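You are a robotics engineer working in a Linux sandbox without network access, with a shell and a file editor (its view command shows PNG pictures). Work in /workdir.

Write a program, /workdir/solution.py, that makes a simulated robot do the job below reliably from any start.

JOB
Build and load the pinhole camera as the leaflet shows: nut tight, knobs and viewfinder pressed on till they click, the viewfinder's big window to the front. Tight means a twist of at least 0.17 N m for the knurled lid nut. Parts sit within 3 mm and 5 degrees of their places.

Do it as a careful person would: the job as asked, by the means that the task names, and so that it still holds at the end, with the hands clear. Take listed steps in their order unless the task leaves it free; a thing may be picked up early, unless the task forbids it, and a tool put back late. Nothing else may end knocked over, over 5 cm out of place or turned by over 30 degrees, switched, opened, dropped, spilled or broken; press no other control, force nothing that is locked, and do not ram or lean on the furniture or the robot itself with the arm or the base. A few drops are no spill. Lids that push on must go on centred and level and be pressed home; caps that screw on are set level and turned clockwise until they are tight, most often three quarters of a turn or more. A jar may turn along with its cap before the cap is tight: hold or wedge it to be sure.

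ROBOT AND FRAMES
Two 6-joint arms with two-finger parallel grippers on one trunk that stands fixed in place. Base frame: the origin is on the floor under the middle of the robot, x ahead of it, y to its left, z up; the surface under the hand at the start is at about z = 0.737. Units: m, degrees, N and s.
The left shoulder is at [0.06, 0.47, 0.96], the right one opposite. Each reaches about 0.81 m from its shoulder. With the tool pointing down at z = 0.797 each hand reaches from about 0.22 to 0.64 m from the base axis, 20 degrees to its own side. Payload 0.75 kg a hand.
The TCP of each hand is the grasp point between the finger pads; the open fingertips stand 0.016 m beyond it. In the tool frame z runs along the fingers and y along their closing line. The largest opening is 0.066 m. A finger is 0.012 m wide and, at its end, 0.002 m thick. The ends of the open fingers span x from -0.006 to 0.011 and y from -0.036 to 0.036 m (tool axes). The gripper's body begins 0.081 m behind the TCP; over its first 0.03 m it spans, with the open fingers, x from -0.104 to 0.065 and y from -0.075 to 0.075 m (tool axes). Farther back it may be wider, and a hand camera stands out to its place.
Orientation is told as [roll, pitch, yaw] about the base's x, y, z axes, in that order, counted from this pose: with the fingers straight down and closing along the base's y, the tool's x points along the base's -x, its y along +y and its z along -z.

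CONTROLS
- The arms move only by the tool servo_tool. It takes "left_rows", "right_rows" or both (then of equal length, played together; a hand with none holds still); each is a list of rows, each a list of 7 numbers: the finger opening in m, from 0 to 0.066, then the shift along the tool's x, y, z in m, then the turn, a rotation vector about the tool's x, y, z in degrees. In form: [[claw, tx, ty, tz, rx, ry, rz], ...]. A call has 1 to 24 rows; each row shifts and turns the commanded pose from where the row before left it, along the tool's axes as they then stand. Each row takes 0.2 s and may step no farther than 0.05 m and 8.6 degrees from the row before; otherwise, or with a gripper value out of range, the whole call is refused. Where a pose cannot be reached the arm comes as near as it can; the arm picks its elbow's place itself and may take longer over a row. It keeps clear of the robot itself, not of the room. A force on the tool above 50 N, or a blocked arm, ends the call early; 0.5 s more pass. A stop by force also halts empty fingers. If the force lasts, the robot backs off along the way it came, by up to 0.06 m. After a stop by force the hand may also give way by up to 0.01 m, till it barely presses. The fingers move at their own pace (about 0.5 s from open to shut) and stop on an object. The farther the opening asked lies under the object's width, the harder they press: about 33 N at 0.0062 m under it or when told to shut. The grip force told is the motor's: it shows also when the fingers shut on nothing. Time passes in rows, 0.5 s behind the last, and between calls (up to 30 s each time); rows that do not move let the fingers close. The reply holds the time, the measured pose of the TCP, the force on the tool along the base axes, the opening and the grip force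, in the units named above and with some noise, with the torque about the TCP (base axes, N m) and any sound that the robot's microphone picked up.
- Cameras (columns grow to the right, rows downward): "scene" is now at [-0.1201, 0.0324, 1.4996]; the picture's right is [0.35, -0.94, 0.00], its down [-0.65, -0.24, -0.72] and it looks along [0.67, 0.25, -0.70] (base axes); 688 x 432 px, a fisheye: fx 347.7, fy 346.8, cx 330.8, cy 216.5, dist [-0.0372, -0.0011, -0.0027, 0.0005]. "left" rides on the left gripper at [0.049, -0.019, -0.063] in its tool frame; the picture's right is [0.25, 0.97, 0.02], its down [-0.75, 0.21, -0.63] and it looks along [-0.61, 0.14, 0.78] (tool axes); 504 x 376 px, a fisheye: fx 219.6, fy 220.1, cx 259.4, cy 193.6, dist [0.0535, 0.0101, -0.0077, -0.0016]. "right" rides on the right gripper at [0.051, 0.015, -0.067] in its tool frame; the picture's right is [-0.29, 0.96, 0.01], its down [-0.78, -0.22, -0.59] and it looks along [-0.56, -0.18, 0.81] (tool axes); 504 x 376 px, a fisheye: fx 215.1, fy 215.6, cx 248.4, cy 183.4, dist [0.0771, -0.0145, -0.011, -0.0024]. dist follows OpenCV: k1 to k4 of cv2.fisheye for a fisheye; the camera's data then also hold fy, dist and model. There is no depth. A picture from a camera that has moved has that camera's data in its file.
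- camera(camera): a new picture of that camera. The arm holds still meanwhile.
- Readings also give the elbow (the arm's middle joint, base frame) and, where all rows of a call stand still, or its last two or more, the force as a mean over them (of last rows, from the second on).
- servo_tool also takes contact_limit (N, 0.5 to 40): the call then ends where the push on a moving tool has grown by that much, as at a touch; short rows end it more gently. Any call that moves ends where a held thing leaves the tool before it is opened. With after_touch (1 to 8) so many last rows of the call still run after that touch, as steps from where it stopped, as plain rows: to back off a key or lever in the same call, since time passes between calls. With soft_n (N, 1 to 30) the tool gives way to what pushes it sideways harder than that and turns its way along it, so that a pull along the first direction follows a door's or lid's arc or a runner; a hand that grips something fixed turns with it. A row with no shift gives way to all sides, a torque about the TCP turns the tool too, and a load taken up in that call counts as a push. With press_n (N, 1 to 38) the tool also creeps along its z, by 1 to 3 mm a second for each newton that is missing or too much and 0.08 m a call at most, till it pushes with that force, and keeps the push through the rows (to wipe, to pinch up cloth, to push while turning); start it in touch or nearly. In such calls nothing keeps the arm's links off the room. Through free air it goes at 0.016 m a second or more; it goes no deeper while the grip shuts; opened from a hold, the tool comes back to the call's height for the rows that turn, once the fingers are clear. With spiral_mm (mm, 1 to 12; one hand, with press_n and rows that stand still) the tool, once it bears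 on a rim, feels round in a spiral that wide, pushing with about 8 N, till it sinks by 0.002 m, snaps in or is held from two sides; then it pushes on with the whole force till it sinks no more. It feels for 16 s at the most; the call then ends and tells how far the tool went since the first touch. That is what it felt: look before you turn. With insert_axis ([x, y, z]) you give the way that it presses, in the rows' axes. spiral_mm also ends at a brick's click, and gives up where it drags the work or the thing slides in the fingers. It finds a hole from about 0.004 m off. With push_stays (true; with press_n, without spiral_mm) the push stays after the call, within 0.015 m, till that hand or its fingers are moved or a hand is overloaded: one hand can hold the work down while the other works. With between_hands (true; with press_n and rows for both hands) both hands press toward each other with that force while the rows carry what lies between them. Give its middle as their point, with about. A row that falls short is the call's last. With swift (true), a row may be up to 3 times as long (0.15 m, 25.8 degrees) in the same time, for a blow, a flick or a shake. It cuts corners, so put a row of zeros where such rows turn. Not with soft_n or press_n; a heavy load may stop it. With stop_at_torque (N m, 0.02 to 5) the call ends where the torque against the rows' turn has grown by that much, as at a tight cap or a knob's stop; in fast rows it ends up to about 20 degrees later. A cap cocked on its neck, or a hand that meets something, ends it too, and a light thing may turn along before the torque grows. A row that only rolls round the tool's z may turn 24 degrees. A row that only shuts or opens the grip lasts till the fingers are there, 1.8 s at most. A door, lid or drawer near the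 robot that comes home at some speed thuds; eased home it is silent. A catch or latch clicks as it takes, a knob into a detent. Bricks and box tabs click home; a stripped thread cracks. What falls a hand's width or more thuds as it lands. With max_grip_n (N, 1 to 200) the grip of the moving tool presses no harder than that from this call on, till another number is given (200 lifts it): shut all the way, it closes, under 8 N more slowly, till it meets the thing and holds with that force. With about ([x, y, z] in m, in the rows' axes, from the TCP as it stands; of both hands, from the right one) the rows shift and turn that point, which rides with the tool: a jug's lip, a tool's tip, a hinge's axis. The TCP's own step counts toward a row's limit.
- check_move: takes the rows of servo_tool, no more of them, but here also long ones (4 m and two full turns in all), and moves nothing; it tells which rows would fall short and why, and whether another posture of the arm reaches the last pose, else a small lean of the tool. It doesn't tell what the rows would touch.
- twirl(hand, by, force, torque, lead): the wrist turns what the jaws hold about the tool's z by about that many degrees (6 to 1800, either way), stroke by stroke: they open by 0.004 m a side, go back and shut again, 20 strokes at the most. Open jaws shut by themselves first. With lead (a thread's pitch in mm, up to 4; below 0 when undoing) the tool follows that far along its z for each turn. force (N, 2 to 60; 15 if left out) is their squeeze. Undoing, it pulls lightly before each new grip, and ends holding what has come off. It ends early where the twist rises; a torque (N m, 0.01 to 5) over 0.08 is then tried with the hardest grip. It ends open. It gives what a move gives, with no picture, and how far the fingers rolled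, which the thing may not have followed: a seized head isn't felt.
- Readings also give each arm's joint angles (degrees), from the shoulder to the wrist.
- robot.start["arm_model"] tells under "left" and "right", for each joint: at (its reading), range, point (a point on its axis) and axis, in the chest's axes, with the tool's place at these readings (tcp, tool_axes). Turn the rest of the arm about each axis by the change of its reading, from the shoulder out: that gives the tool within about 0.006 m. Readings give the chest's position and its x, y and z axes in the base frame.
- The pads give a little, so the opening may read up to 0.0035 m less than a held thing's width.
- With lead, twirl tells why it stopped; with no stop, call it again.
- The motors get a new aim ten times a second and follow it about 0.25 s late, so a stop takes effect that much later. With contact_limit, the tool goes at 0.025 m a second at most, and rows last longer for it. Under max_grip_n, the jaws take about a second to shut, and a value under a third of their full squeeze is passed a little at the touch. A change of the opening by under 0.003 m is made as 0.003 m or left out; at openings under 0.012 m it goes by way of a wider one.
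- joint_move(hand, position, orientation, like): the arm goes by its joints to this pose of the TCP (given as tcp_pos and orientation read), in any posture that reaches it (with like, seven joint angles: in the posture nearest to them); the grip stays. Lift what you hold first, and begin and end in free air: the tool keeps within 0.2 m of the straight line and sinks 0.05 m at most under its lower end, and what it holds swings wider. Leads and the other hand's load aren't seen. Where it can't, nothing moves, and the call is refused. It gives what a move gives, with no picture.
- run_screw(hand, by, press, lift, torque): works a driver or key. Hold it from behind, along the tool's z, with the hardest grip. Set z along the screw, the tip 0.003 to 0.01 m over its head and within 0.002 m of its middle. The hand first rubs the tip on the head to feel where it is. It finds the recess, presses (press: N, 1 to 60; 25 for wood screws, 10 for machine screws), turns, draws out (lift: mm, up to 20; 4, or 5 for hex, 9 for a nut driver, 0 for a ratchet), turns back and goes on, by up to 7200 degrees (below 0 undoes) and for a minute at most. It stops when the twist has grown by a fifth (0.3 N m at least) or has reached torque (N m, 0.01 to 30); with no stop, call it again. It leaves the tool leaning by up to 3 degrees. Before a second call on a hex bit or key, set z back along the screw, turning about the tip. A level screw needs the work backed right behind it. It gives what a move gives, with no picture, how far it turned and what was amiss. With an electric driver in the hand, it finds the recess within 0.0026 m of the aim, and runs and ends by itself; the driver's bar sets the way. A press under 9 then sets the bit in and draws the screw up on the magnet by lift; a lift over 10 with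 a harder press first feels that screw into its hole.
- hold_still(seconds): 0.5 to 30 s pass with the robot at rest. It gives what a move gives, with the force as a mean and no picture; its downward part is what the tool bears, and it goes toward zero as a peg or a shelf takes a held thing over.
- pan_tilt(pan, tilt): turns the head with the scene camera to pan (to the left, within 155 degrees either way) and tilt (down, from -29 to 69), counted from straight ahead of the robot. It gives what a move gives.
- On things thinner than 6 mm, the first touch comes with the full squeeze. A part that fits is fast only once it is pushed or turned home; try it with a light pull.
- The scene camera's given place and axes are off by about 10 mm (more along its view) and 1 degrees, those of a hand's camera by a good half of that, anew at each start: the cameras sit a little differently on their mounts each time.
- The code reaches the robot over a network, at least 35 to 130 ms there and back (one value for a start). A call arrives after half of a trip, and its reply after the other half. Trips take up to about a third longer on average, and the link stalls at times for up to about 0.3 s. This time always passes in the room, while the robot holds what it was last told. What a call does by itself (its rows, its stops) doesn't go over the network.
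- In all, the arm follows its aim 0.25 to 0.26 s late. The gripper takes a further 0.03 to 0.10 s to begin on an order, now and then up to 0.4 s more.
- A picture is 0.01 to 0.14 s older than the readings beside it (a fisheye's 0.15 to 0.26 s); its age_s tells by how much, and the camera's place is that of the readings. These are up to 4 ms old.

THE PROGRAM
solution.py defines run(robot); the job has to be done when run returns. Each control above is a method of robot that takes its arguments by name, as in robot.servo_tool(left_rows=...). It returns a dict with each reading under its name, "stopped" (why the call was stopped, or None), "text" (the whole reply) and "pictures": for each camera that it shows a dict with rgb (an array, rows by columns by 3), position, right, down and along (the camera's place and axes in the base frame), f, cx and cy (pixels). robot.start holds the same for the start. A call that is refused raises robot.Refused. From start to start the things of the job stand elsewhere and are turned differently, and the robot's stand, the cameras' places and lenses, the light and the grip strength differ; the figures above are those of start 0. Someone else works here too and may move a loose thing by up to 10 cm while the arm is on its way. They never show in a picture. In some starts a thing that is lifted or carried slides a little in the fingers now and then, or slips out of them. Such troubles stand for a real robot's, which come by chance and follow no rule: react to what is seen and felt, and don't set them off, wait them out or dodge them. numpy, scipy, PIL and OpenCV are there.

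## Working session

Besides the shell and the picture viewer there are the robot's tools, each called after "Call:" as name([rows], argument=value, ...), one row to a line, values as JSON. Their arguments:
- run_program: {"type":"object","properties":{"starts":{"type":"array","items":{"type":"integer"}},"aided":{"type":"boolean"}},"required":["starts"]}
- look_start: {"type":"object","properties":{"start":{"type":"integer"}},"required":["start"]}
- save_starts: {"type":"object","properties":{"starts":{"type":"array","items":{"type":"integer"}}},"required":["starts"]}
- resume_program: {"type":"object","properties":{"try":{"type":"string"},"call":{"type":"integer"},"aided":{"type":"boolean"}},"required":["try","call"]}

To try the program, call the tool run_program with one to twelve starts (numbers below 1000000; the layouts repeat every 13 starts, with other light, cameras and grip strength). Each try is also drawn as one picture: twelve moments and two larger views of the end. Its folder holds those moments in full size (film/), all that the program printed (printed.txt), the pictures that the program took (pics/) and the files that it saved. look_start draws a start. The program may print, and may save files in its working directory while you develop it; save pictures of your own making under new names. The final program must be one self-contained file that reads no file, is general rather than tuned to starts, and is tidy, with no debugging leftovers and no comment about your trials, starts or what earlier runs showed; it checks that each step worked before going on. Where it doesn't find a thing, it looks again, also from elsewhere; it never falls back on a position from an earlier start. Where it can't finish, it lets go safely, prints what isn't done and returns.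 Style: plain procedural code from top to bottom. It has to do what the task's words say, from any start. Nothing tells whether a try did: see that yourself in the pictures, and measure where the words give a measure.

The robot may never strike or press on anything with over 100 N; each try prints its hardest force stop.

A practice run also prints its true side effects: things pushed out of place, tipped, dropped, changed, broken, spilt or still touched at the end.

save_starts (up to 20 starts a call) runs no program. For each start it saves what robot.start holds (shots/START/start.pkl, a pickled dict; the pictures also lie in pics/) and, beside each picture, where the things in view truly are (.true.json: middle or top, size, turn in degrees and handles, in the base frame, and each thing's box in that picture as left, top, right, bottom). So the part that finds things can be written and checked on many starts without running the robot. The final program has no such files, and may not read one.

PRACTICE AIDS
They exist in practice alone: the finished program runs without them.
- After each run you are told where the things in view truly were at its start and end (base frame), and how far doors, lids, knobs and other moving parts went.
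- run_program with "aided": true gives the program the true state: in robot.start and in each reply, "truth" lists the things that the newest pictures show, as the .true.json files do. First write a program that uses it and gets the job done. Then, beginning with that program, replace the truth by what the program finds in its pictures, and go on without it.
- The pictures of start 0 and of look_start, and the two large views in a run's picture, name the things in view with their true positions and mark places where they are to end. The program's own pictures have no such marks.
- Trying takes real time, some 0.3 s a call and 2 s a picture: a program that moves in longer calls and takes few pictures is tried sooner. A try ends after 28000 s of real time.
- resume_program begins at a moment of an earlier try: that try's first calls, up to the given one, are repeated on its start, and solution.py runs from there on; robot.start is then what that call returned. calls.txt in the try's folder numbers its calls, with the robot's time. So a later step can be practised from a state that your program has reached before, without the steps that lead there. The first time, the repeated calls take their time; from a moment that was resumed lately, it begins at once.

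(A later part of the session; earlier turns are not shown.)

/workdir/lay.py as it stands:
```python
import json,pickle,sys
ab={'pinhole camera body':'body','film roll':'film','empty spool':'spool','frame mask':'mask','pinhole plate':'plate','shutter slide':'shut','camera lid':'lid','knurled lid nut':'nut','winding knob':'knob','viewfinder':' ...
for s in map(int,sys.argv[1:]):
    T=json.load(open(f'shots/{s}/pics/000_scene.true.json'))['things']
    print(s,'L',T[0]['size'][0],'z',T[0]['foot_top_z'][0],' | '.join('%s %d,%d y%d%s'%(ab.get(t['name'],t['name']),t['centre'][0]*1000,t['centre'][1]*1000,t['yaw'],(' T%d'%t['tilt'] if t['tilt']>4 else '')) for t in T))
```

```bash
cd /workdir; python3 lay.py 13 26 14 27 15 28 16 29 17 30 18 19 20 21 22 23 24 25
```

```text
13 L 0.16 z 0.737 body 385,53 y62 | film 633,232 y52 | spool 454,20 y8 | mask 570,325 y119 | plate 530,303 y-61 | shut 485,278 y-63 | lid 697,-274 y-51 | nut 667,-104 y87 | knob 639,-122 y-46 T180 | knob 520,-339 y-71 T180 | vf 562,194 y-72
26 L 0.16 z 0.737 body 385,53 y62 | film 633,232 y52 | spool 454,20 y8 | mask 570,325 y119 | plate 530,303 y-61 | shut 485,278 y-63 | lid 697,-274 y-51 | nut 667,-104 y87 | knob 639,-123 y-46 T180 | knob 520,-338 y-71 T180 | vf 562,194 y-72
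14 L 0.151 z 0.739 body 374,69 y-111 | film 610,34 y-104 | spool 424,-4 y93 | mask 631,280 y83 | plate 586,286 y-97 | shut 541,292 y-99 | lid 652,-403 y-11 | knob 577,-236 y46 | knob 569,-279 y76 | vf 578,204 y-105 | KH 573,-258 y-100 | SH 588,286 y-97
27 L 0.151 z 0.739 body 374,69 y-111 | film 610,34 y-104 | spool 424,-4 y93 | mask 631,280 y83 | plate 586,286 y-97 | shut 541,292 y-96 | lid 652,-403 y-11 | nut 498,-26 y40 | knob 577,-236 y46 | knob 569,-279 y76 | vf 578,204 y-105 | SH 588,286 y-97 | KH 573,-258 y-100
15 L 0.159 z 0.749 body 434,-195 y-56 | film 557,422 y-116 | spool 488,138 y10 | mask 472,257 y89 | plate 424,257 y-91 | shut 376,258 y-91 | lid 661,-184 y-74 | nut 581,-75 y-113 | knob 397,-41 y171 T180 | knob 563,-215 y-94 | vf 554,180 y40 | KH 557,-192 y-75 | SH 426,257 y-91
28 L 0.159 z 0.749 body 434,-195 y-56 | film 557,422 y-116 | spool 488,138 y10 | mask 472,257 y89 | plate 424,257 y-91 | shut 376,258 y-91 | lid 661,-184 y-74 | nut 581,-75 y-113 | knob 400,-42 y164 T180 | knob 563,-215 y-94 | vf 554,180 y40 | SH 426,257 y-91 | KH 557,-192 y-75
16 L 0.151 z 0.749 body 583,104 y177 | film 395,-6 y176 | spool 568,-56 y156 | mask 445,289 y93 | plate 400,286 y-87 | shut 354,283 y-87 | lid 381,-195 y-69 | nut 544,-17 y89 | knob 550,-219 y-129 T180 | knob 642,-202 y179 | vf 523,192 y-165 | SH 401,286 y-87 | KH 627,-185 y-48
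29 L 0.151 z 0.749 body 583,104 y177 | film 395,-6 y176 | spool 568,-56 y156 | mask 445,289 y93 | plate 400,286 y-87 | shut 354,283 y-87 | lid 381,-195 y-69 | nut 544,-17 y89 | knob 544,-224 y-134 T180 | knob 642,-202 y179 | vf 523,192 y-165 | SH 401,286 y-87 | KH 627,-185 y-48
17 L 0.16 z 0.743 body 552,106 y-47 | film 471,-213 y-53 | spool 405,-29 y-118 | mask 605,432 y113 | plate 563,415 y-67 | shut 521,397 y113 | lid 329,80 y-117 | nut 579,-29 y-20 | knob 498,-146 y-142 T180 | knob 444,-160 y-132 | vf 459,237 y22 | KH 442,-137 y-85 | SH 562,414 y-67
30 L 0.16 z 0.743 body 552,106 y-47 | film 471,-213 y-53 | spool 405,-29 y-118 | mask 605,432 y113 | plate 563,414 y-67 | shut 521,397 y113 | lid 329,80 y-117 | nut 579,-29 y-20 | knob 492,-152 y-140 T180 | knob 444,-160 y-132 | vf 459,237 y22 | KH 442,-137 y-85 | SH 562,414 y-67
18 L 0.145 z 0.741 body 560,27 y-1 | film 657,125 y71 | spool 416,112 y-15 | mask 572,314 y-120 | plate 536,335 y-120 | shut 500,356 y60 | lid 600,-241 y-105 | nut 548,-58 y126 | knob 468,-189 y21 | knob 485,-228 y-78 | vf 542,122 y15 | KH 476,-209 y-67 | SH 535,336 y-120
19 L 0.158 z 0.741 body 499,166 y109 | film 732,355 y-72 | spool 722,-263 y-102 | mask 500,384 y120 | plate 461,361 y-60 | shut 417,336 y-60 | lid 632,118 y114 | nut 463,-53 y46 | knob 538,-191 y62 | knob 561,-232 y1 | vf 624,285 y36 | SH 460,361 y-60 | KH 549,-212 y-61
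20 L 0.16 z 0.742 body 572,3 y-166 | film 487,-278 y73 | spool 665,129 y-80 | mask 546,324 y91 | plate 498,323 y-89 | shut 449,322 y-89 | lid 384,-82 y-163 | nut 560,-112 y-178 | knob 550,-193 y73 | knob 561,-239 y167 | vf 483,234 y164 | SH 499,323 y-89 | KH 556,-216 y-76
21 L 0.149 z 0.731 body 595,100 y-89 | film 563,273 y139 | spool 529,353 y-170 | mask 474,384 y82 | plate 429,390 y-98 | shut 385,396 y-98 | lid 556,-261 y-21 | nut 455,27 y-101 | knob 593,-116 y1 T180 | knob 401,-204 y-11 | vf 657,236 y150 | KH 410,-184 y-114 | SH 431,390 y-98
22 L 0.146 z 0.747 body 577,67 y-20 | film 645,188 y-105 | spool 568,-254 y-175 | mask 614,342 y91 | plate 572,341 y-89 | shut 526,341 y-89 | lid 679,-237 y113 | nut 528,-158 y-16 | knob 448,-196 y169 | knob 436,-237 y30 | vf 454,42 y73 | KH 442,-217 y-107
23 L 0.152 z 0.75 body 541,93 y27 | film 434,-296 y-48 | spool 408,137 y92 | mask 514,291 y64 | plate 473,312 y-116 | shut 432,332 y-116 | lid 656,-265 y52 | nut 461,-60 y67 | knob 474,-158 y180 | knob 454,-198 y-121 | SH 474,311 y-116 | KH 464,-178 y-117
24 L 0.151 z 0.74 body 435,-299 y92 | film 381,46 y-98 | spool 517,-105 y-12 | mask 559,206 y90 | plate 513,207 y-90 | shut 468,207 y-92 | lid 755,-321 y21 | nut 664,-168 y-51 | knob 531,-289 y-49 T180 | knob 509,-385 y170 | vf 614,104 y-10 | SH 515,207 y-90 | KH 514,-364 y-102
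25 L 0.156 z 0.744 body 452,-83 y-7 | film 625,-181 y51 | spool 557,209 y126 | mask 454,227 y149 | plate 431,189 y-31 | shut 408,151 y149 | lid 702,-287 y-67 | nut 636,-96 y-52 | knob 568,-293 y69 | knob 602,-323 y-93 | vf 532,96 y-166 | SH 431,188 y-31 | KH 585,-308 y-42
```

Call:
look_start(start=1)

```text
clock: 0.0
left_tcp_pos: [0.402, 0.211, 0.979]
left_orientation: [0.5, 0.6, 0.0]
left_force: [0.3, -0.6, 0.0]
left_ft_torque: [-0.03, 0.03, -0.01]
left_grip_width: 0.066
left_grasp_force: 0.0
left_joint angles: [37.1, 15.4, 0.0, 85.1, 0.0, 80.3, 37.1]
left_elbow: [0.1689, 0.387, 1.233]
right_tcp_pos: [0.3839, -0.1652, 0.9792]
right_orientation: [-0.6, 0.5, 0.1]
right_force: [-0.5, -0.9, 0.2]
right_ft_torque: [-0.04, 0.05, -0.04]
right_grip_width: 0.066
right_grasp_force: 0.1
right_joint angles: [43.3, 18.4, 0.0, 80.7, 0.0, 81.8, 43.1]
right_elbow: [0.1702, -0.366, 1.226]
chest position: [0.0001, -0.0, 0.9601]
chest axes: [[1.0, 0.0, 0.0], [0.0, 1.0, 0.0], [0.0, 0.0, 1.0]]
head pan, tilt: [-10.3, 54.8]
pictures: runs/003_start1/pics/000_scene.png, runs/003_start1/pics/000_right.png, runs/003_start1/pics/000_left.png
```

```bash
cd /workdir; mkdir -p dev; cat > dev/base0.py <<'E'
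import numpy as np, cv2, pickle, time
from scipy.spatial.transform import Rotation as Rot
R0=np.diag([-1.,1.,-1.])
def ori2R(o): return Rot.from_euler('xyz',o,degrees=True).as_matrix()@R0
def R2ori(R): return Rot.from_matrix(R@R0.T).as_euler('xyz',degrees=True)
LOG=[]
def rec(tag,r):
    LOG.append((tag,r)); return r
def dump(): pickle.dump(LOG,open('log.pkl','wb'))
def pose(r,h): return np.array(r[h+'_tcp_pos']),ori2R(r[h+'_orientation'])
def rows_to(p0,R_0,p1,R1,claw,step=0.04,rot=8.0):
    rv=Rot.from_matrix(R_0.T@R1).as_rotvec()
    n=int(max(1,np.ceil(np.linalg.norm(p1-p0)/step),np.ceil(np.degrees(np.linalg.norm(rv))/rot)))
    rows=[];R=R_0
    for i in range(n):
        rows.append([claw]+list(map(float,R.T@(p1-p0)/n))+list(map(float,np.degrees(rv)/n)))
        R=R@Rot.from_rotvec(rv/n).as_matrix()
    return rows
def ray(c,uv):
    K=np.array([[c['f'],0,c['cx']],[0,c['fy'],c['cy']],[0,0,1]])
    u=cv2.fisheye.undistortPoints(np.array(uv,float).reshape(-1,1,2),K,np.array(c['dist'],float)).reshape(-1,2)
    d=u[:,:1]*np.array(c['right'])+u[:,1:]*np.array(c['down'])+np.array(c['along'])
    return d/np.linalg.norm(d,axis=1,keepdims=True)
def onz(c,uv,z):
    d=ray(c,uv);p=np.array(c['position']);return p+d*((z-p[2])/d[:,2:])
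E
python3 -c "
exec(open('dev/base0.py').read())
d=pickle.load(open('shots/1/start.pkl','rb'))
print(onz(d['pictures']['scene'],[(260,137),(365,133),(100,294),(522,235),(200,105),(470,108)],0.739))
d=pickle.load(open('shots/6/start.pkl','rb'))
print(onz(d['pictures']['scene'],[(130,233),(568,208)],0.741))
"
cat dev/base0.py > solution.py; cat >> solution.py <<'E'
def run(robot):
    r=rec('start',robot.start)
    print([m for m in dir(robot) if not m.startswith('_')])
    h='left'
    p,R=pose(r,h)
    def go(p1,o,claw=0.066):
        nonlocal p,R,r
        p1=np.array(p1,float);R1=ori2R(o)
        r=rec('go',robot.servo_tool(**{h+'_rows':rows_to(p,R,p1,R1,claw)}))
        p,R=p1,R1
        print('cmd',p1,o,'got',r[h+'_tcp_pos'],r[h+'_orientation'],r[h+'_force'],r['stopped'],r['clock'],list(r['pictures']))
    go([0.5,0.15,0.98],[0,-20,-10])
    print(r['text'])
    rec('cam',robot.camera(camera='left'))
    go([0.6,0.05,0.95],[0,-30,-10])
    rec('cam',robot.camera(camera='left'))
    go([0.6,0.05,0.95],[0,-30,-10])
    go([0.6,0.05,0.95],[0,-30,-10])
    go([0.66,0.0,0.90],[0,-30,-10])
    r=rec('cam',robot.camera(camera='left'))
    print(r['text'])
    rec('cam',robot.camera(camera='scene'))
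    dump()
E
```

```text
[[ 0.81808117  0.12501531  0.739     ]
 [ 0.76009941 -0.26393218  0.739     ]
 [ 0.24338876  0.68539081  0.739     ]
 [ 0.22829608 -0.65795463  0.739     ]
 [ 1.14871687  0.42178949  0.739     ]
 [ 0.88891043 -0.78373593  0.739     ]]
[[ 0.23053643  0.6078439   0.741     ]
 [ 0.29858193 -0.66884759  0.741     ]]
```

Call:
run_program(starts=[1], aided=true)

```text
start 1: the program ran to its end; ended at 6 s after 9 calls; force stops 0; side effects: none; picture: runs/004_start1/film.png
truly, at the start (base frame, m): pinhole camera body middle [0.374, 0.069, 0.785], turned -111.0 degrees; film roll middle [0.61, 0.034, 0.771], turned -104.0 degrees; empty spool middle [0.424, -0.004, 0.771], turned 93.0 degrees; frame mask middle [0.632, 0.28, 0.776], turned 83.0 degrees; pinhole plate middle [0.586, 0.286, 0.776], turned -97.0 degrees; shutter slide middle [0.542, 0.292, 0.778], turned -98.0 degrees; camera lid middle [0.652, -0.403, 0.747], turned -11.0 degrees; winding knob middle [0.577, -0.236, 0.758], turned 46.0 degrees; winding knob middle [0.569, -0.28, 0.758], turned 76.0 degrees; viewfinder middle [0.578, 0.203, 0.75], turned -105.0 degrees; slide holder middle [0.588, 0.286, 0.748], turned -97.0 degrees; knob holder middle [0.573, -0.258, 0.749], turned -100.0 degrees
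truly, at the end (base frame, m): pinhole camera body middle [0.374, 0.069, 0.785], turned -111.0 degrees; film roll middle [0.61, 0.034, 0.771], turned -104.0 degrees; empty spool middle [0.424, -0.004, 0.771], turned 93.0 degrees; frame mask middle [0.632, 0.28, 0.776], turned 83.0 degrees; pinhole plate middle [0.586, 0.286, 0.776], turned -97.0 degrees; shutter slide middle [0.542, 0.292, 0.778], turned -98.0 degrees; camera lid middle [0.652, -0.403, 0.747], turned -11.0 degrees; winding knob middle [0.577, -0.236, 0.758], turned 46.0 degrees; winding knob middle [0.569, -0.28, 0.758], turned 76.0 degrees; viewfinder middle [0.578, 0.203, 0.75], turned -105.0 degrees; slide holder middle [0.588, 0.286, 0.748], turned -97.0 degrees; knob holder middle [0.573, -0.258, 0.749], turned -100.0 degrees; camera leaflet middle [0.853, -0.054, 0.865], turned -98.0 degrees
['Refused', 'start']
cmd [0.5  0.15 0.98] [0, -20, -10] got [0.4969, 0.1525, 0.9812] [-0.3, -19.1, -9.5] [-14.3, 13.6, -4.3] None 1.2 []
clock: 1.2
left_tcp_pos: [0.4969, 0.1525, 0.9812]
left_orientation: [-0.3, -19.1, -9.5]
left_force: [-14.3, 13.6, -4.3]
left_ft_torque: [0.14, 0.35, 0.15]
left_grip_width: 0.066
left_grasp_force: 0.0
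left_joint angles: [39.4, 25.7, 0.0, 70.9, -9.9, 67.0, 32.4]
left_elbow: [0.2019, 0.3532, 1.2038]
right_tcp_pos: [0.3837, -0.165, 0.9792]
right_orientation: [-0.5, 0.6, 0.1]
right_force: [-7.2, -5.2, -3.8]
right_ft_torque: [0.16, -0.32, -0.03]
right_grip_width: 0.066
right_grasp_force: 0.0
right_joint angles: [43.3, 18.4, 0.0, 80.7, 0.1, 81.8, 43.1]
right_elbow: [0.1702, -0.366, 1.226]
left joints allow a turn about the tool's z of: [200.0, -140.0]
chest position: [0.0001, -0.0, 0.9601]
chest axes: [[1.0, 0.0, 0.0], [0.0, 1.0, 0.0], [0.0, 0.0, 1.0]]
head pan, tilt: [-10.3, 54.8]
cmd [0.6  0.05 0.95] [0, -30, -10] got [0.5867, 0.0671, 0.9557] [-0.3, -28.3, -9.6] [2.8, -2.4, 4.2] None 2.9 []
cmd [0.6  0.05 0.95] [0, -30, -10] got [0.5867, 0.0672, 0.9552] [-0.2, -28.2, -9.6] [2.7, -3.1, 4.7] None 3.9 []
cmd [0.6  0.05 0.95] [0, -30, -10] got [0.5867, 0.0672, 0.9552] [-0.2, -28.2, -9.6] [3.8, -2.6, 4.1] None 4.7 []
cmd [0.66 0.   0.9 ] [0, -30, -10] got [0.5869, 0.0668, 0.9513] [0.0, -28.1, -9.8] [4.5, -4.2, 3.7] None 5.5 []
taken
```

```bash
cd /workdir; ls -R runs/004_start1; cat runs/004_start1/calls.txt; python3 -c "
import pickle
L=pickle.load(open('runs/004_start1/log.pkl','rb'))
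for t,r in L[3:4]+L[7:9]:
    print(t,list(r.keys()));print(r['text'])
print(L[2][1]['truth'])
print(L[1][1]['truth'])
"
```

```text
runs/004_start1:
calls.txt
film
film.png
log.pkl
pics
printed.txt
solution.py

runs/004_start1/film:
00_0s.png
01_0s.png
02_5s.png
03_5s.png
04_5s.png
05_5s.png
06_6s.png
07_6s.png
08_6s.png
09_6s.png
10_6s.png
11_6s.png

runs/004_start1/pics:
000_left.json
000_left.png
000_right.json
000_right.png
000_scene.json
000_scene.png
002_left.json
002_left.png
004_left.json
004_left.png
009_left.json
009_left.png
010_scene.json
010_scene.png
1 1.2 s servo_tool
2 1.3 s camera
3 2.9 s servo_tool
4 3.0 s camera
5 3.9 s servo_tool
6 4.7 s servo_tool
7 5.5 s servo_tool
8 5.6 s camera
9 5.7 s camera
go ['stopped', 'text', 'clock', 'left_tcp_pos', 'left_orientation', 'left_force', 'left_ft_torque', 'left_grip_width', 'left_grasp_force', 'left_joint angles', 'left_elbow', 'left hand out of reach, approached as far as the arm can', 'right_tcp_pos', 'right_orientation', 'right_force', 'right_ft_torque', 'right_grip_width', 'right_grasp_force', 'right_joint angles', 'right_elbow', "left joints allow a turn about the tool's z of", 'chest position', 'chest axes', 'head pan, tilt', 'truth', 'pictures']
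clock: 2.9
left_tcp_pos: [0.5867, 0.0671, 0.9557]
left_orientation: [-0.3, -28.3, -9.6]
left_force: [2.8, -2.4, 4.2]
left_ft_torque: [0.17, 0.45, 0.15]
left_grip_width: 0.066
left_grasp_force: 0.1
left_joint angles: [41.7, 60.5, 0.0, 14.9, -14.5, 80.4, 31.4]
left_elbow: [0.2771, 0.2769, 1.0561]
left hand out of reach, approached as far as the arm can: row 4 (row 4: the arm is stretched; short by 0.025 m and 2.0 degrees)
right_tcp_pos: [0.3838, -0.1651, 0.9792]
right_orientation: [-0.5, 0.6, 0.1]
right_force: [-4.1, -5.1, -3.0]
right_ft_torque: [0.16, -0.37, -0.01]
right_grip_width: 0.066
right_grasp_force: 0.1
right_joint angles: [43.3, 18.4, 0.0, 80.7, 0.1, 81.8, 43.1]
right_elbow: [0.1702, -0.366, 1.226]
left joints allow a turn about the tool's z of: [200.0, -140.0]
chest position: [0.0001, -0.0, 0.9601]
chest axes: [[1.0, 0.0, 0.0], [0.0, 1.0, 0.0], [0.0, 0.0, 1.0]]
head pan, tilt: [-10.3, 54.8]
go ['stopped', 'text', 'clock', 'left_tcp_pos', 'left_orientation', 'left_force', 'left_ft_torque', 'left_grip_width', 'left_grasp_force', 'left_joint angles', 'left_elbow', 'left hand out of reach, approached as far as the arm can', 'right_tcp_pos', 'right_orientation', 'right_force', 'right_ft_torque', 'right_grip_width', 'right_grasp_force', 'right_joint angles', 'right_elbow', "left joints allow a turn about the tool's z of", 'chest position', 'chest axes', 'head pan, tilt', 'truth', 'pictures']
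clock: 5.5
left_tcp_pos: [0.5869, 0.0668, 0.9513]
left_orientation: [0.0, -28.1, -9.8]
left_force: [4.5, -4.2, 3.7]
left_ft_torque: [0.18, 0.45, 0.12]
left_grip_width: 0.066
left_grasp_force: 0.0
left_joint angles: [41.7, 60.5, 0.0, 15.6, -14.6, 79.8, 31.3]
left_elbow: [0.2771, 0.2769, 1.0561]
left hand out of reach, approached as far as the arm can: row 1 (row 1: the arm is stretched; short by 0.029 m and 0.0 degrees)
right_tcp_pos: [0.3838, -0.1651, 0.9792]
right_orientation: [-0.5, 0.6, 0.1]
right_force: [-4.8, -4.3, -3.8]
right_ft_torque: [0.2, -0.35, 0.02]
right_grip_width: 0.066
right_grasp_force: 0.1
right_joint angles: [43.3, 18.4, 0.0, 80.7, 0.1, 81.8, 43.1]
right_elbow: [0.1702, -0.366, 1.226]
left joints allow a turn about the tool's z of: [200.0, -140.0]
chest position: [0.0001, -0.0, 0.9601]
chest axes: [[1.0, 0.0, 0.0], [0.0, 1.0, 0.0], [0.0, 0.0, 1.0]]
head pan, tilt: [-10.3, 54.8]
cam ['stopped', 'text', 'taken', 'truth', 'pictures']
taken
[{'name': 'pinhole camera body', 'centre': [0.374, 0.069, 0.785], 'size': [0.151, 0.064, 0.091], 'yaw': -111.0, 'tilt': 0, 'foot_top_z': [0.739, 0.831]}, {'name': 'film roll', 'centre': [0.61, 0.034, 0.771], 'size': [0.025, 0.025, 0.062], 'yaw': -104.0, 'tilt': 0, 'foot_top_z': [0.739, 0.802]}, {'name': 'empty spool', 'centre': [0.424, -0.004, 0.771], 'size': [0.025, 0.025, 0.062], 'yaw': 93.0, 'tilt': 0, 'foot_top_z': [0.739, 0.802]}, {'name': 'frame mask', 'centre': [0.632, 0.28, 0.776], 'size': [0.07, 0.003, 0.064], 'yaw': 83.0, 'tilt': 0, 'foot_top_z': [0.744, 0.808]}, {'name': 'pinhole plate', 'centre': [0.586, 0.286, 0.776], 'size': [0.03, 0.002, 0.064], 'yaw': -97.0, 'tilt': 2, 'foot_top_z': [0.743, 0.808]}, {'name': 'shutter slide', 'centre': [0.542, 0.292, 0.778], 'size': [0.026, 0.009, 0.068], 'yaw': -98.0, 'tilt':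 0, 'foot_top_z': [0.744, 0.812]}, {'name': 'camera lid', 'centre': [0.652, -0.403, 0.747], 'size': [0.151, 0.056, 0.014], 'yaw': -11.0, 'tilt': 0, 'foot_top_z': [0.74, 0.754]}, {'name': 'knurled lid nut', 'centre': [0.498, -0.026, 0.746], 'size': [0.022, 0.022, 0.012], 'yaw': 40.0, 'tilt': 0, 'foot_top_z': [0.74, 0.752]}, {'name': 'winding knob', 'centre': [0.577, -0.236, 0.758], 'size': [0.022, 0.022, 0.028], 'yaw': 46.0, 'tilt': 0, 'foot_top_z': [0.744, 0.772]}, {'name': 'winding knob', 'centre': [0.569, -0.28, 0.758], 'size': [0.022, 0.022, 0.028], 'yaw': 76.0, 'tilt': 0, 'foot_top_z': [0.744, 0.772]}, {'name': 'viewfinder', 'centre': [0.578, 0.203, 0.75], 'size': [0.018, 0.026, 0.021], 'yaw': -105.0, 'tilt': 0, 'foot_top_z': [0.739, 0.761]}, {'name': 'slide holder', 'centre': [0.588, 0.286, 0.748], 'size': [0.09, 0.124, 0.016], 'yaw': -97.0, 'tilt': 0, 'foot_top_z': [0.739, 0.756]}, {'name': 'knob holder', 'centre': [0.573, -0.258, 0.749], 'size': [0.084, 0.036, 0.018], 'yaw': -100.0, 'tilt': 0, 'foot_top_z': [0.739, 0.758]}, {'name': 'camera leaflet', 'centre': [0.853, -0.054, 0.865], 'size': [0.396, 0.182, 0.25], 'yaw': -98.0, 'tilt': 0, 'foot_top_z': [0.74, 0.99]}]
[{'name': 'pinhole camera body', 'centre': [0.374, 0.069, 0.785], 'size': [0.151, 0.064, 0.091], 'yaw': -111.0, 'tilt': 0, 'foot_top_z': [0.739, 0.831]}, {'name': 'film roll', 'centre': [0.61, 0.034, 0.771], 'size': [0.025, 0.025, 0.062], 'yaw': -104.0, 'tilt': 0, 'foot_top_z': [0.739, 0.802]}, {'name': 'empty spool', 'centre': [0.424, -0.004, 0.771], 'size': [0.025, 0.025, 0.062], 'yaw': 93.0, 'tilt': 0, 'foot_top_z': [0.739, 0.802]}, {'name': 'frame mask', 'centre': [0.632, 0.28, 0.776], 'size': [0.07, 0.003, 0.064], 'yaw': 83.0, 'tilt': 0, 'foot_top_z': [0.744, 0.808]}, {'name': 'pinhole plate', 'centre':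 [0.586, 0.286, 0.776], 'size': [0.03, 0.002, 0.064], 'yaw': -97.0, 'tilt': 2, 'foot_top_z': [0.743, 0.808]}, {'name': 'shutter slide', 'centre': [0.542, 0.292, 0.778], 'size': [0.026, 0.009, 0.068], 'yaw': -98.0, 'tilt': 0, 'foot_top_z': [0.744, 0.812]}, {'name': 'camera lid', 'centre': [0.652, -0.403, 0.747], 'size': [0.151, 0.056, 0.014], 'yaw': -11.0, 'tilt': 0, 'foot_top_z': [0.74, 0.754]}, {'name': 'winding knob', 'centre': [0.577, -0.236, 0.758], 'size': [0.022, 0.022, 0.028], 'yaw': 46.0, 'tilt': 0, 'foot_top_z': [0.744, 0.772]}, {'name': 'winding knob', 'centre': [0.569, -0.28, 0.758], 'size': [0.022, 0.022, 0.028], 'yaw': 76.0, 'tilt': 0, 'foot_top_z': [0.744, 0.772]}, {'name': 'viewfinder', 'centre': [0.578, 0.203, 0.75], 'size': [0.018, 0.026, 0.021], 'yaw': -105.0, 'tilt': 0, 'foot_top_z': [0.739, 0.761]}, {'name': 'slide holder', 'centre': [0.588, 0.286, 0.748], 'size': [0.09, 0.124, 0.016], 'yaw': -97.0, 'tilt': 0, 'foot_top_z': [0.739, 0.756]}, {'name': 'knob holder', 'centre': [0.573, -0.258, 0.749], 'size': [0.084, 0.036, 0.018], 'yaw': -100.0, 'tilt': 0, 'foot_top_z': [0.739, 0.758]}, {'name': 'camera leaflet', 'centre': [0.853, -0.054, 0.865], 'size': [0.396, 0.182, 0.25], 'yaw': -98.0, 'tilt': 0, 'foot_top_z': [0.74, 0.99]}]
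```

View /workdir/runs/004_start1/film.png

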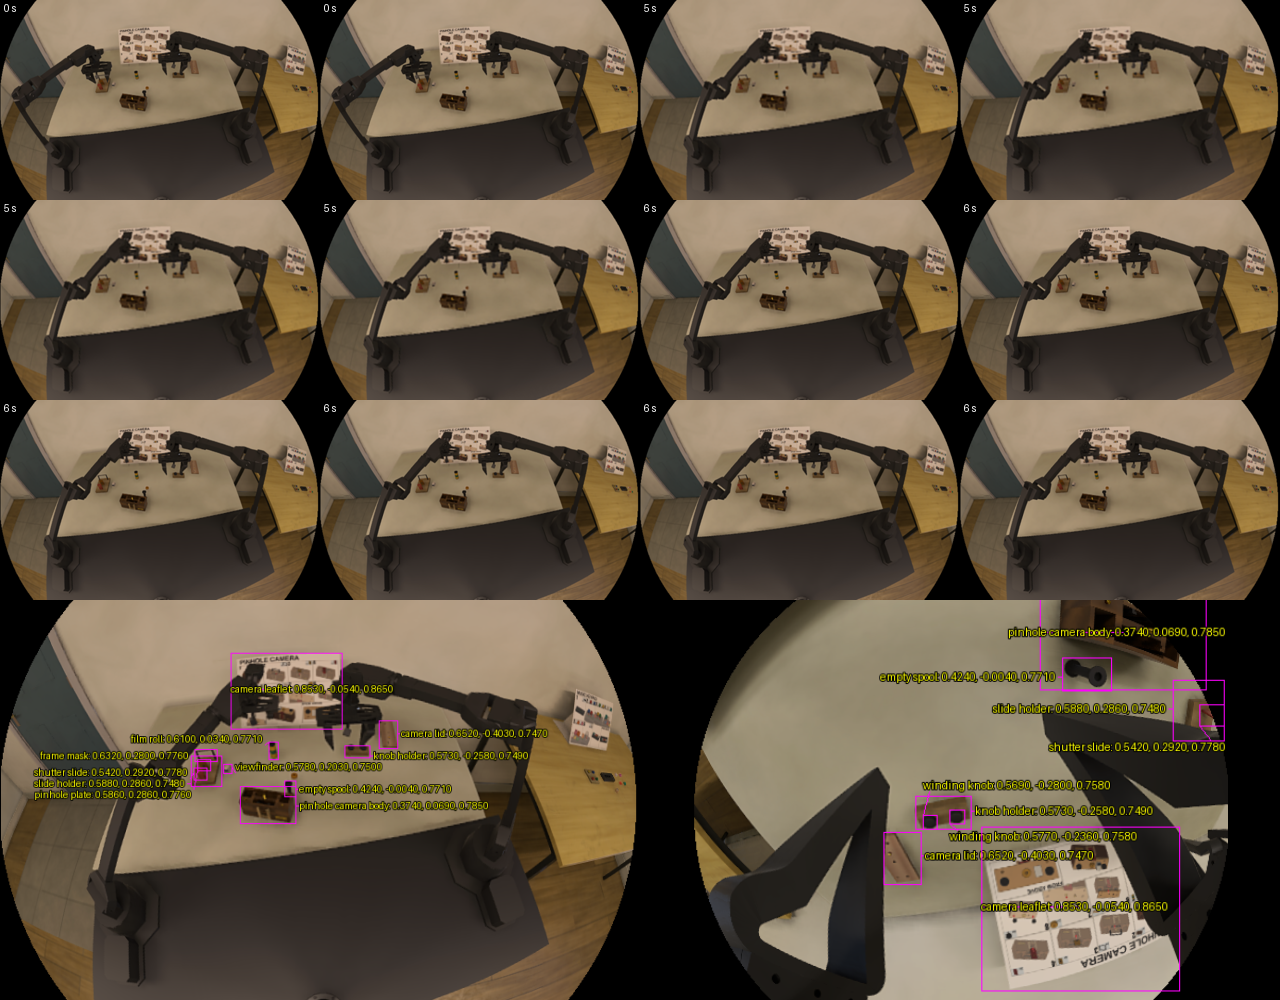

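```bash
cd /workdir; cat >> dev/base0.py <<'E'
def aim(h,p,tilt,spin=0.0):
    sh=np.array([0.06,0.47 if h=='left' else -0.47])
    az=np.degrees(np.arctan2(p[1]-sh[1],p[0]-sh[0]))
    return Rot.from_euler('z',az,degrees=True).as_matrix()@Rot.from_euler('y',-tilt,degrees=True).as_matrix()@Rot.from_euler('z',spin,degrees=True).as_matrix()@R0
class A:
    def __init__(s,robot):
        s.robot=robot;s.r=rec('start',robot.start)
        s.cmd={h:pose(s.r,h) for h in('left','right')};s.claw={'left':0.066,'right':0.066}
    def go(s,h,p1,R1=None,claw=None,step=0.04,rot=8.0,quiet=False,**kw):
        p,R=s.cmd[h];p1=np.array(p1,float)
        if R1 is None:R1=R
        if claw is not None:s.claw[h]=claw
        rows=rows_to(p,R,p1,R1,s.claw[h],step,rot)
        for i in range(0,len(rows),24):
            r=s.r=rec(('go',h,p1,R1),s.robot.servo_tool(**{h+'_rows':rows[i:i+24]},**kw))
        s.cmd[h]=(p1,R1)
        pm,Rm=pose(r,h)
        if not quiet:print(h,'cmd',p1.round(4),'err',((pm-p1)*1000).round(1),np.degrees(Rot.from_matrix(Rm@R1.T).as_rotvec()).round(1),'F',r[h+'_force'],r['stopped'],r['clock'],[v for k,v in r.items() if 'reach' in k or 'sound' in k])
        return r
    def cam(s,c): return rec(('cam',c,s.r),s.robot.camera(camera=c))
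E
cat dev/base0.py > solution.py; cat >> solution.py <<'E'
def run(robot):
    a=A(robot)
    h='right'
    for p,t in [((0.55,-0.2,0.95),40),((0.70,-0.17,0.93),55),((0.70,-0.17,0.86),55),((0.70,-0.08,0.86),60),((0.70,-0.08,0.93),65)]:
        a.go(h,p,aim(h,p,t,0));a.cam(h)
    p=(0.45,-0.3,1.0);a.go(h,p,aim(h,p,20,0))
    h='left'
    for p,t in [((0.55,0.2,0.95),40),((0.70,0.08,0.93),60),((0.70,0.1,0.87),55),((0.69,0.02,0.93),70)]:
        a.go(h,p,aim(h,p,t,0));a.cam(h)
    a.cam('scene')
    dump()
E
```

```text
(no output)
```

Call:
run_program(starts=[1], aided=true)

```text
start 1: the program ran to its end; ended at 16 s after 20 calls; force stops 0; side effects: none; picture: runs/005_start1/film.png
truly, at the start (base frame, m): pinhole camera body middle [0.374, 0.069, 0.785], turned -111.0 degrees; film roll middle [0.61, 0.034, 0.771], turned -104.0 degrees; empty spool middle [0.424, -0.004, 0.771], turned 93.0 degrees; frame mask middle [0.632, 0.28, 0.776], turned 83.0 degrees; pinhole plate middle [0.586, 0.286, 0.776], turned -97.0 degrees; shutter slide middle [0.542, 0.292, 0.778], turned -98.0 degrees; camera lid middle [0.652, -0.403, 0.747], turned -11.0 degrees; winding knob middle [0.577, -0.236, 0.758], turned 46.0 degrees; winding knob middle [0.569, -0.28, 0.758], turned 76.0 degrees; viewfinder middle [0.578, 0.203, 0.75], turned -105.0 degrees; slide holder middle [0.588, 0.286, 0.748], turned -97.0 degrees; knob holder middle [0.573, -0.258, 0.749], turned -100.0 degrees
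truly, at the end (base frame, m): pinhole camera body middle [0.374, 0.069, 0.785], turned -111.0 degrees; film roll middle [0.61, 0.034, 0.771], turned -104.0 degrees; empty spool middle [0.424, -0.004, 0.771], turned 93.0 degrees; frame mask middle [0.632, 0.28, 0.776], turned 83.0 degrees; pinhole plate middle [0.586, 0.286, 0.776], turned -97.0 degrees; shutter slide middle [0.542, 0.292, 0.778], turned -98.0 degrees; camera lid middle [0.652, -0.403, 0.747], turned -11.0 degrees; knurled lid nut middle [0.498, -0.026, 0.746], turned 40.0 degrees; winding knob middle [0.577, -0.236, 0.758], turned 46.0 degrees; winding knob middle [0.569, -0.28, 0.758], turned 76.0 degrees; viewfinder middle [0.578, 0.203, 0.75], turned -105.0 degrees; camera leaflet middle [0.853, -0.054, 0.865], turned -98.0 degrees; knob holder middle [0.573, -0.258, 0.749], turned -100.0 degrees; slide holder middle [0.588, 0.286, 0.748], turned -97.0 degrees
right cmd [ 0.55 -0.2   0.95] err [-2.  -0.3  9.9] [ 0.4 -0.3  0. ] F [1.5, 2.9, 5.2] None 2.0 []
right cmd [ 0.7  -0.17  0.93] err [-2.4 -0.6  0. ] [0.2 0.9 0.1] F [-19.8, -9.9, 1.9] None 3.5 []
right cmd [ 0.7  -0.17  0.86] err [4.2 1.8 6.9] [ 0.6 -0.  -0.1] F [5.0, 2.7, 4.7] None 4.6 []
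right cmd [ 0.7  -0.08  0.86] err [-0.1 -0.8  2.3] [ 0.3  0.4 -0.3] F [-25.9, -18.1, 3.6] None 6.0 []
right cmd [ 0.7  -0.08  0.93] err [ -3.8  -1.4 -26.9] [-0.7  2.   0.3] F [28.9, 15.4, -4.7] None 7.1 []
right cmd [ 0.45 -0.3   1.  ] err [ 1.5  0.  -8.1] [ 0.5  0.5 -0.1] F [14.7, 7.5, 1.5] None 9.7 []
left cmd [0.55 0.2  0.95] err [-3.3  1.9  8.8] [-0.2 -0.1 -0.2] F [3.9, -2.7, 6.0] None 11.7 []
left cmd [0.7  0.08 0.93] err [1.6 2.5 1.3] [-0.1  0.3  0.1] F [-28.6, 17.9, -1.2] None 13.7 []
left cmd [0.7  0.1  0.87] err [ 0.8 -2.7  8.9] [-0.4 -0.3 -0.3] F [6.4, -4.5, 4.9] None 14.8 []
left cmd [0.69 0.02 0.93] err [-1.8  3.   0.1] [0.4 0.8 0.2] F [-25.2, 18.3, 2.3] None 16.1 []
```

```bash
cd /workdir; cat > dev/tile.py <<'E'
import cv2,sys,numpy as np
def tile(ims,n=3,out='/tmp/a.png',s=1):
    ims=[cv2.resize(i,None,fx=s,fy=s,interpolation=cv2.INTER_CUBIC if s>1 else cv2.INTER_AREA) if s!=1 else i for i in ims]
    H=max(i.shape[0] for i in ims);W=max(i.shape[1] for i in ims)
    n=min(n,len(ims))
    o=np.zeros((H*((len(ims)+n-1)//n),W*n,3),np.uint8)
    for k,i in enumerate(ims):
        if i.ndim==2:i=cv2.cvtColor(i,cv2.COLOR_GRAY2BGR)
        o[k//n*H:k//n*H+i.shape[0],k%n*W:k%n*W+i.shape[1]]=i
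    cv2.imwrite(out,o)
if __name__=='__main__':
    n=int(sys.argv[1]);s=float(sys.argv[2])
    ims=[]
    for f in sys.argv[3:]:
        i=cv2.imread(f);cv2.putText(i,f.split('/')[-1][:-4],(3,12),0,0.45,(0,255,0),1);ims.append(i)
    tile(ims,n,s=s)
E
cat > /tmp/leaf.py <<'E'
exec(open('dev/base0.py').read())
import sys;sys.path.insert(0,'dev')
from tile import tile
L=pickle.load(open('runs/005_start1/log.pkl','rb'))
ims=[r['pictures'][t[1]]['rgb'][::-1,::-1,::-1] for t,r in L if t[0]=='cam' and t[1]!='scene']
tile(ims,3)
E
python3 /tmp/leaf.py
```

```text
(no output)
```

View /tmp/a.png

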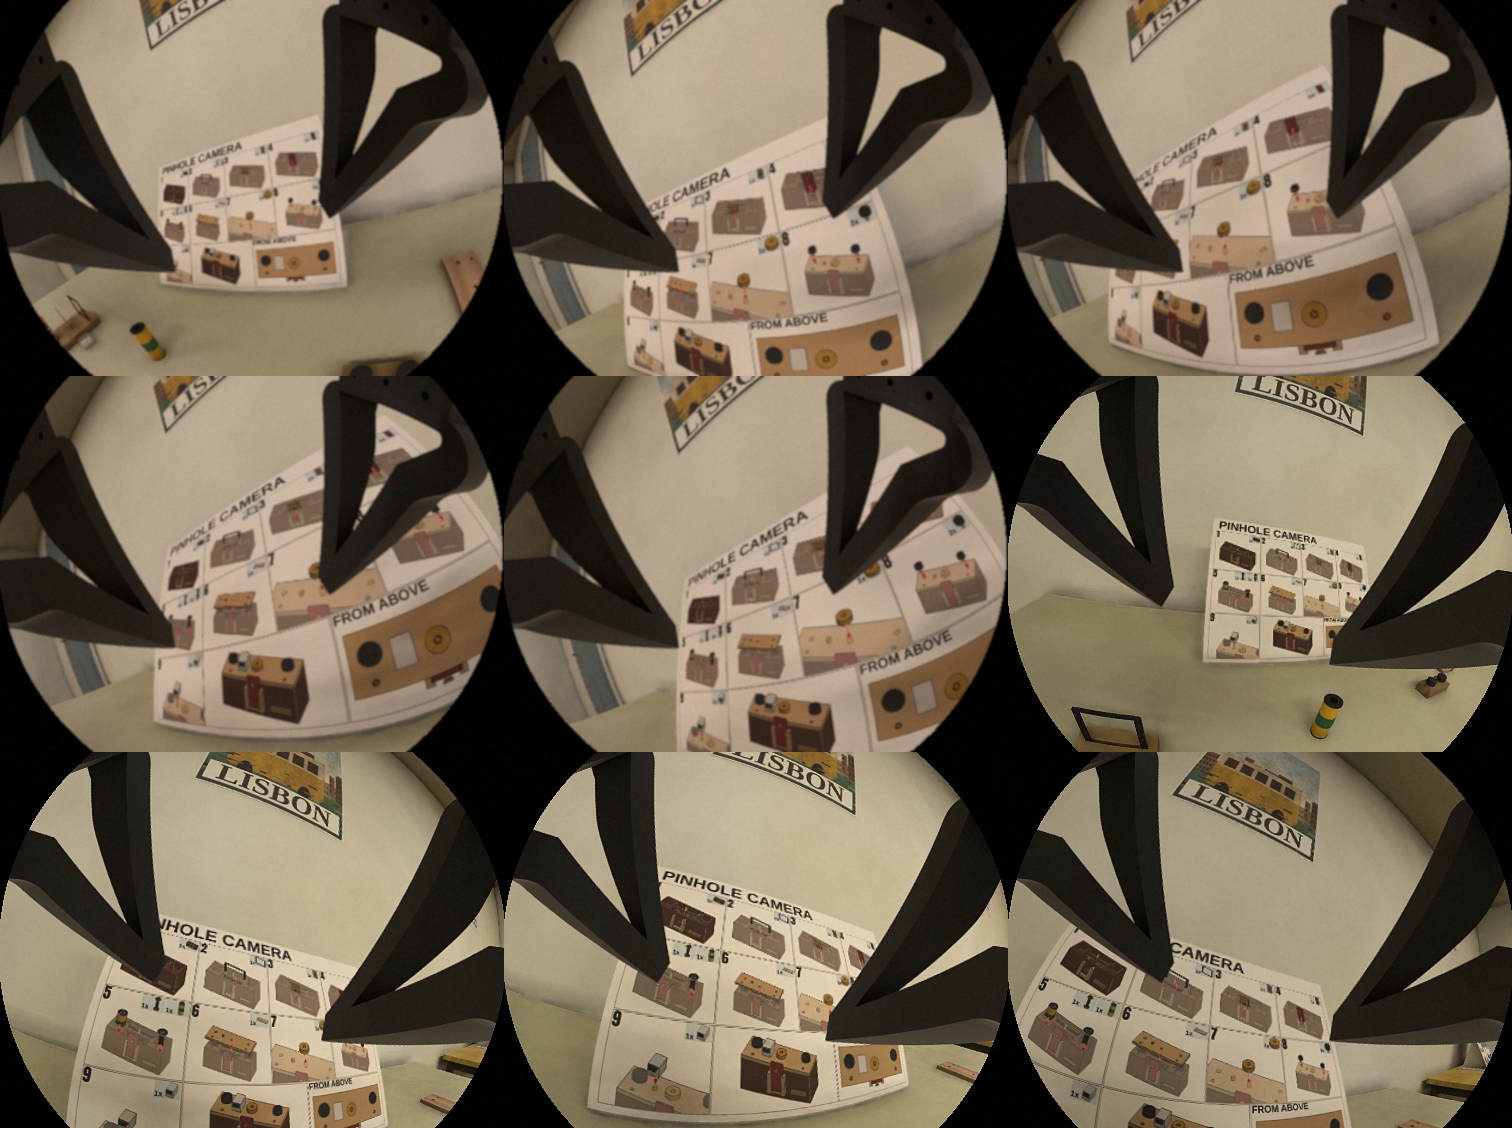

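```bash
cd /workdir; cat >> dev/base0.py <<'E'
def proj(c,P):
    P=np.asarray(P,float);d=P-np.array(c['position'])
    x=d@np.array(c['right']);y=d@np.array(c['down']);z=d@np.array(c['along'])
    r=np.hypot(x,y)+1e-12;t=np.arctan2(r,z);k=c['dist'];t2=t*t
    td=t*(1+t2*(k[0]+t2*(k[1]+t2*(k[2]+t2*k[3]))))
    return np.stack([c['cx']+c['f']*td*x/r,c['cy']+c['fy']*td*y/r],-1)
def virt(c,target,half,n=600,up=(0,0,1),asp=1.0):
    p=np.array(c['position']);a=np.array(target)-p;a/=np.linalg.norm(a)
    r=np.cross(a,up);r/=np.linalg.norm(r);d=np.cross(a,r)
    u,v=np.meshgrid(np.linspace(-half,half,n),np.linspace(-half*asp,half*asp,int(n*asp)))
    uv=proj(c,np.array(target)+u[...,None]*r+v[...,None]*d).astype(np.float32)
    return cv2.remap(np.ascontiguousarray(c['rgb'][...,::-1]),uv[...,0],uv[...,1],cv2.INTER_CUBIC)
E
cat > /tmp/leaf.py <<'E'
exec(open('dev/base0.py').read())
import sys;sys.path.insert(0,'dev')
from tile import tile
L=pickle.load(open('runs/005_start1/log.pkl','rb'))
C=[r['pictures'][t[1]] for t,r in L if t[0]=='cam' and t[1]!='scene']
ims=[]
for i,(x0,y0,x1,y1) in [(6,(90,165,340,376)),(7,(90,150,340,361)),(8,(20,165,270,376)),(2,(160,100,410,311))]:
    ims.append(np.ascontiguousarray(C[i]['rgb'][::-1,::-1,::-1][y0:y1,x0:x1]))
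tile(ims,2,s=3.2)
E
python3 /tmp/leaf.py
```

```text
(no output)
```

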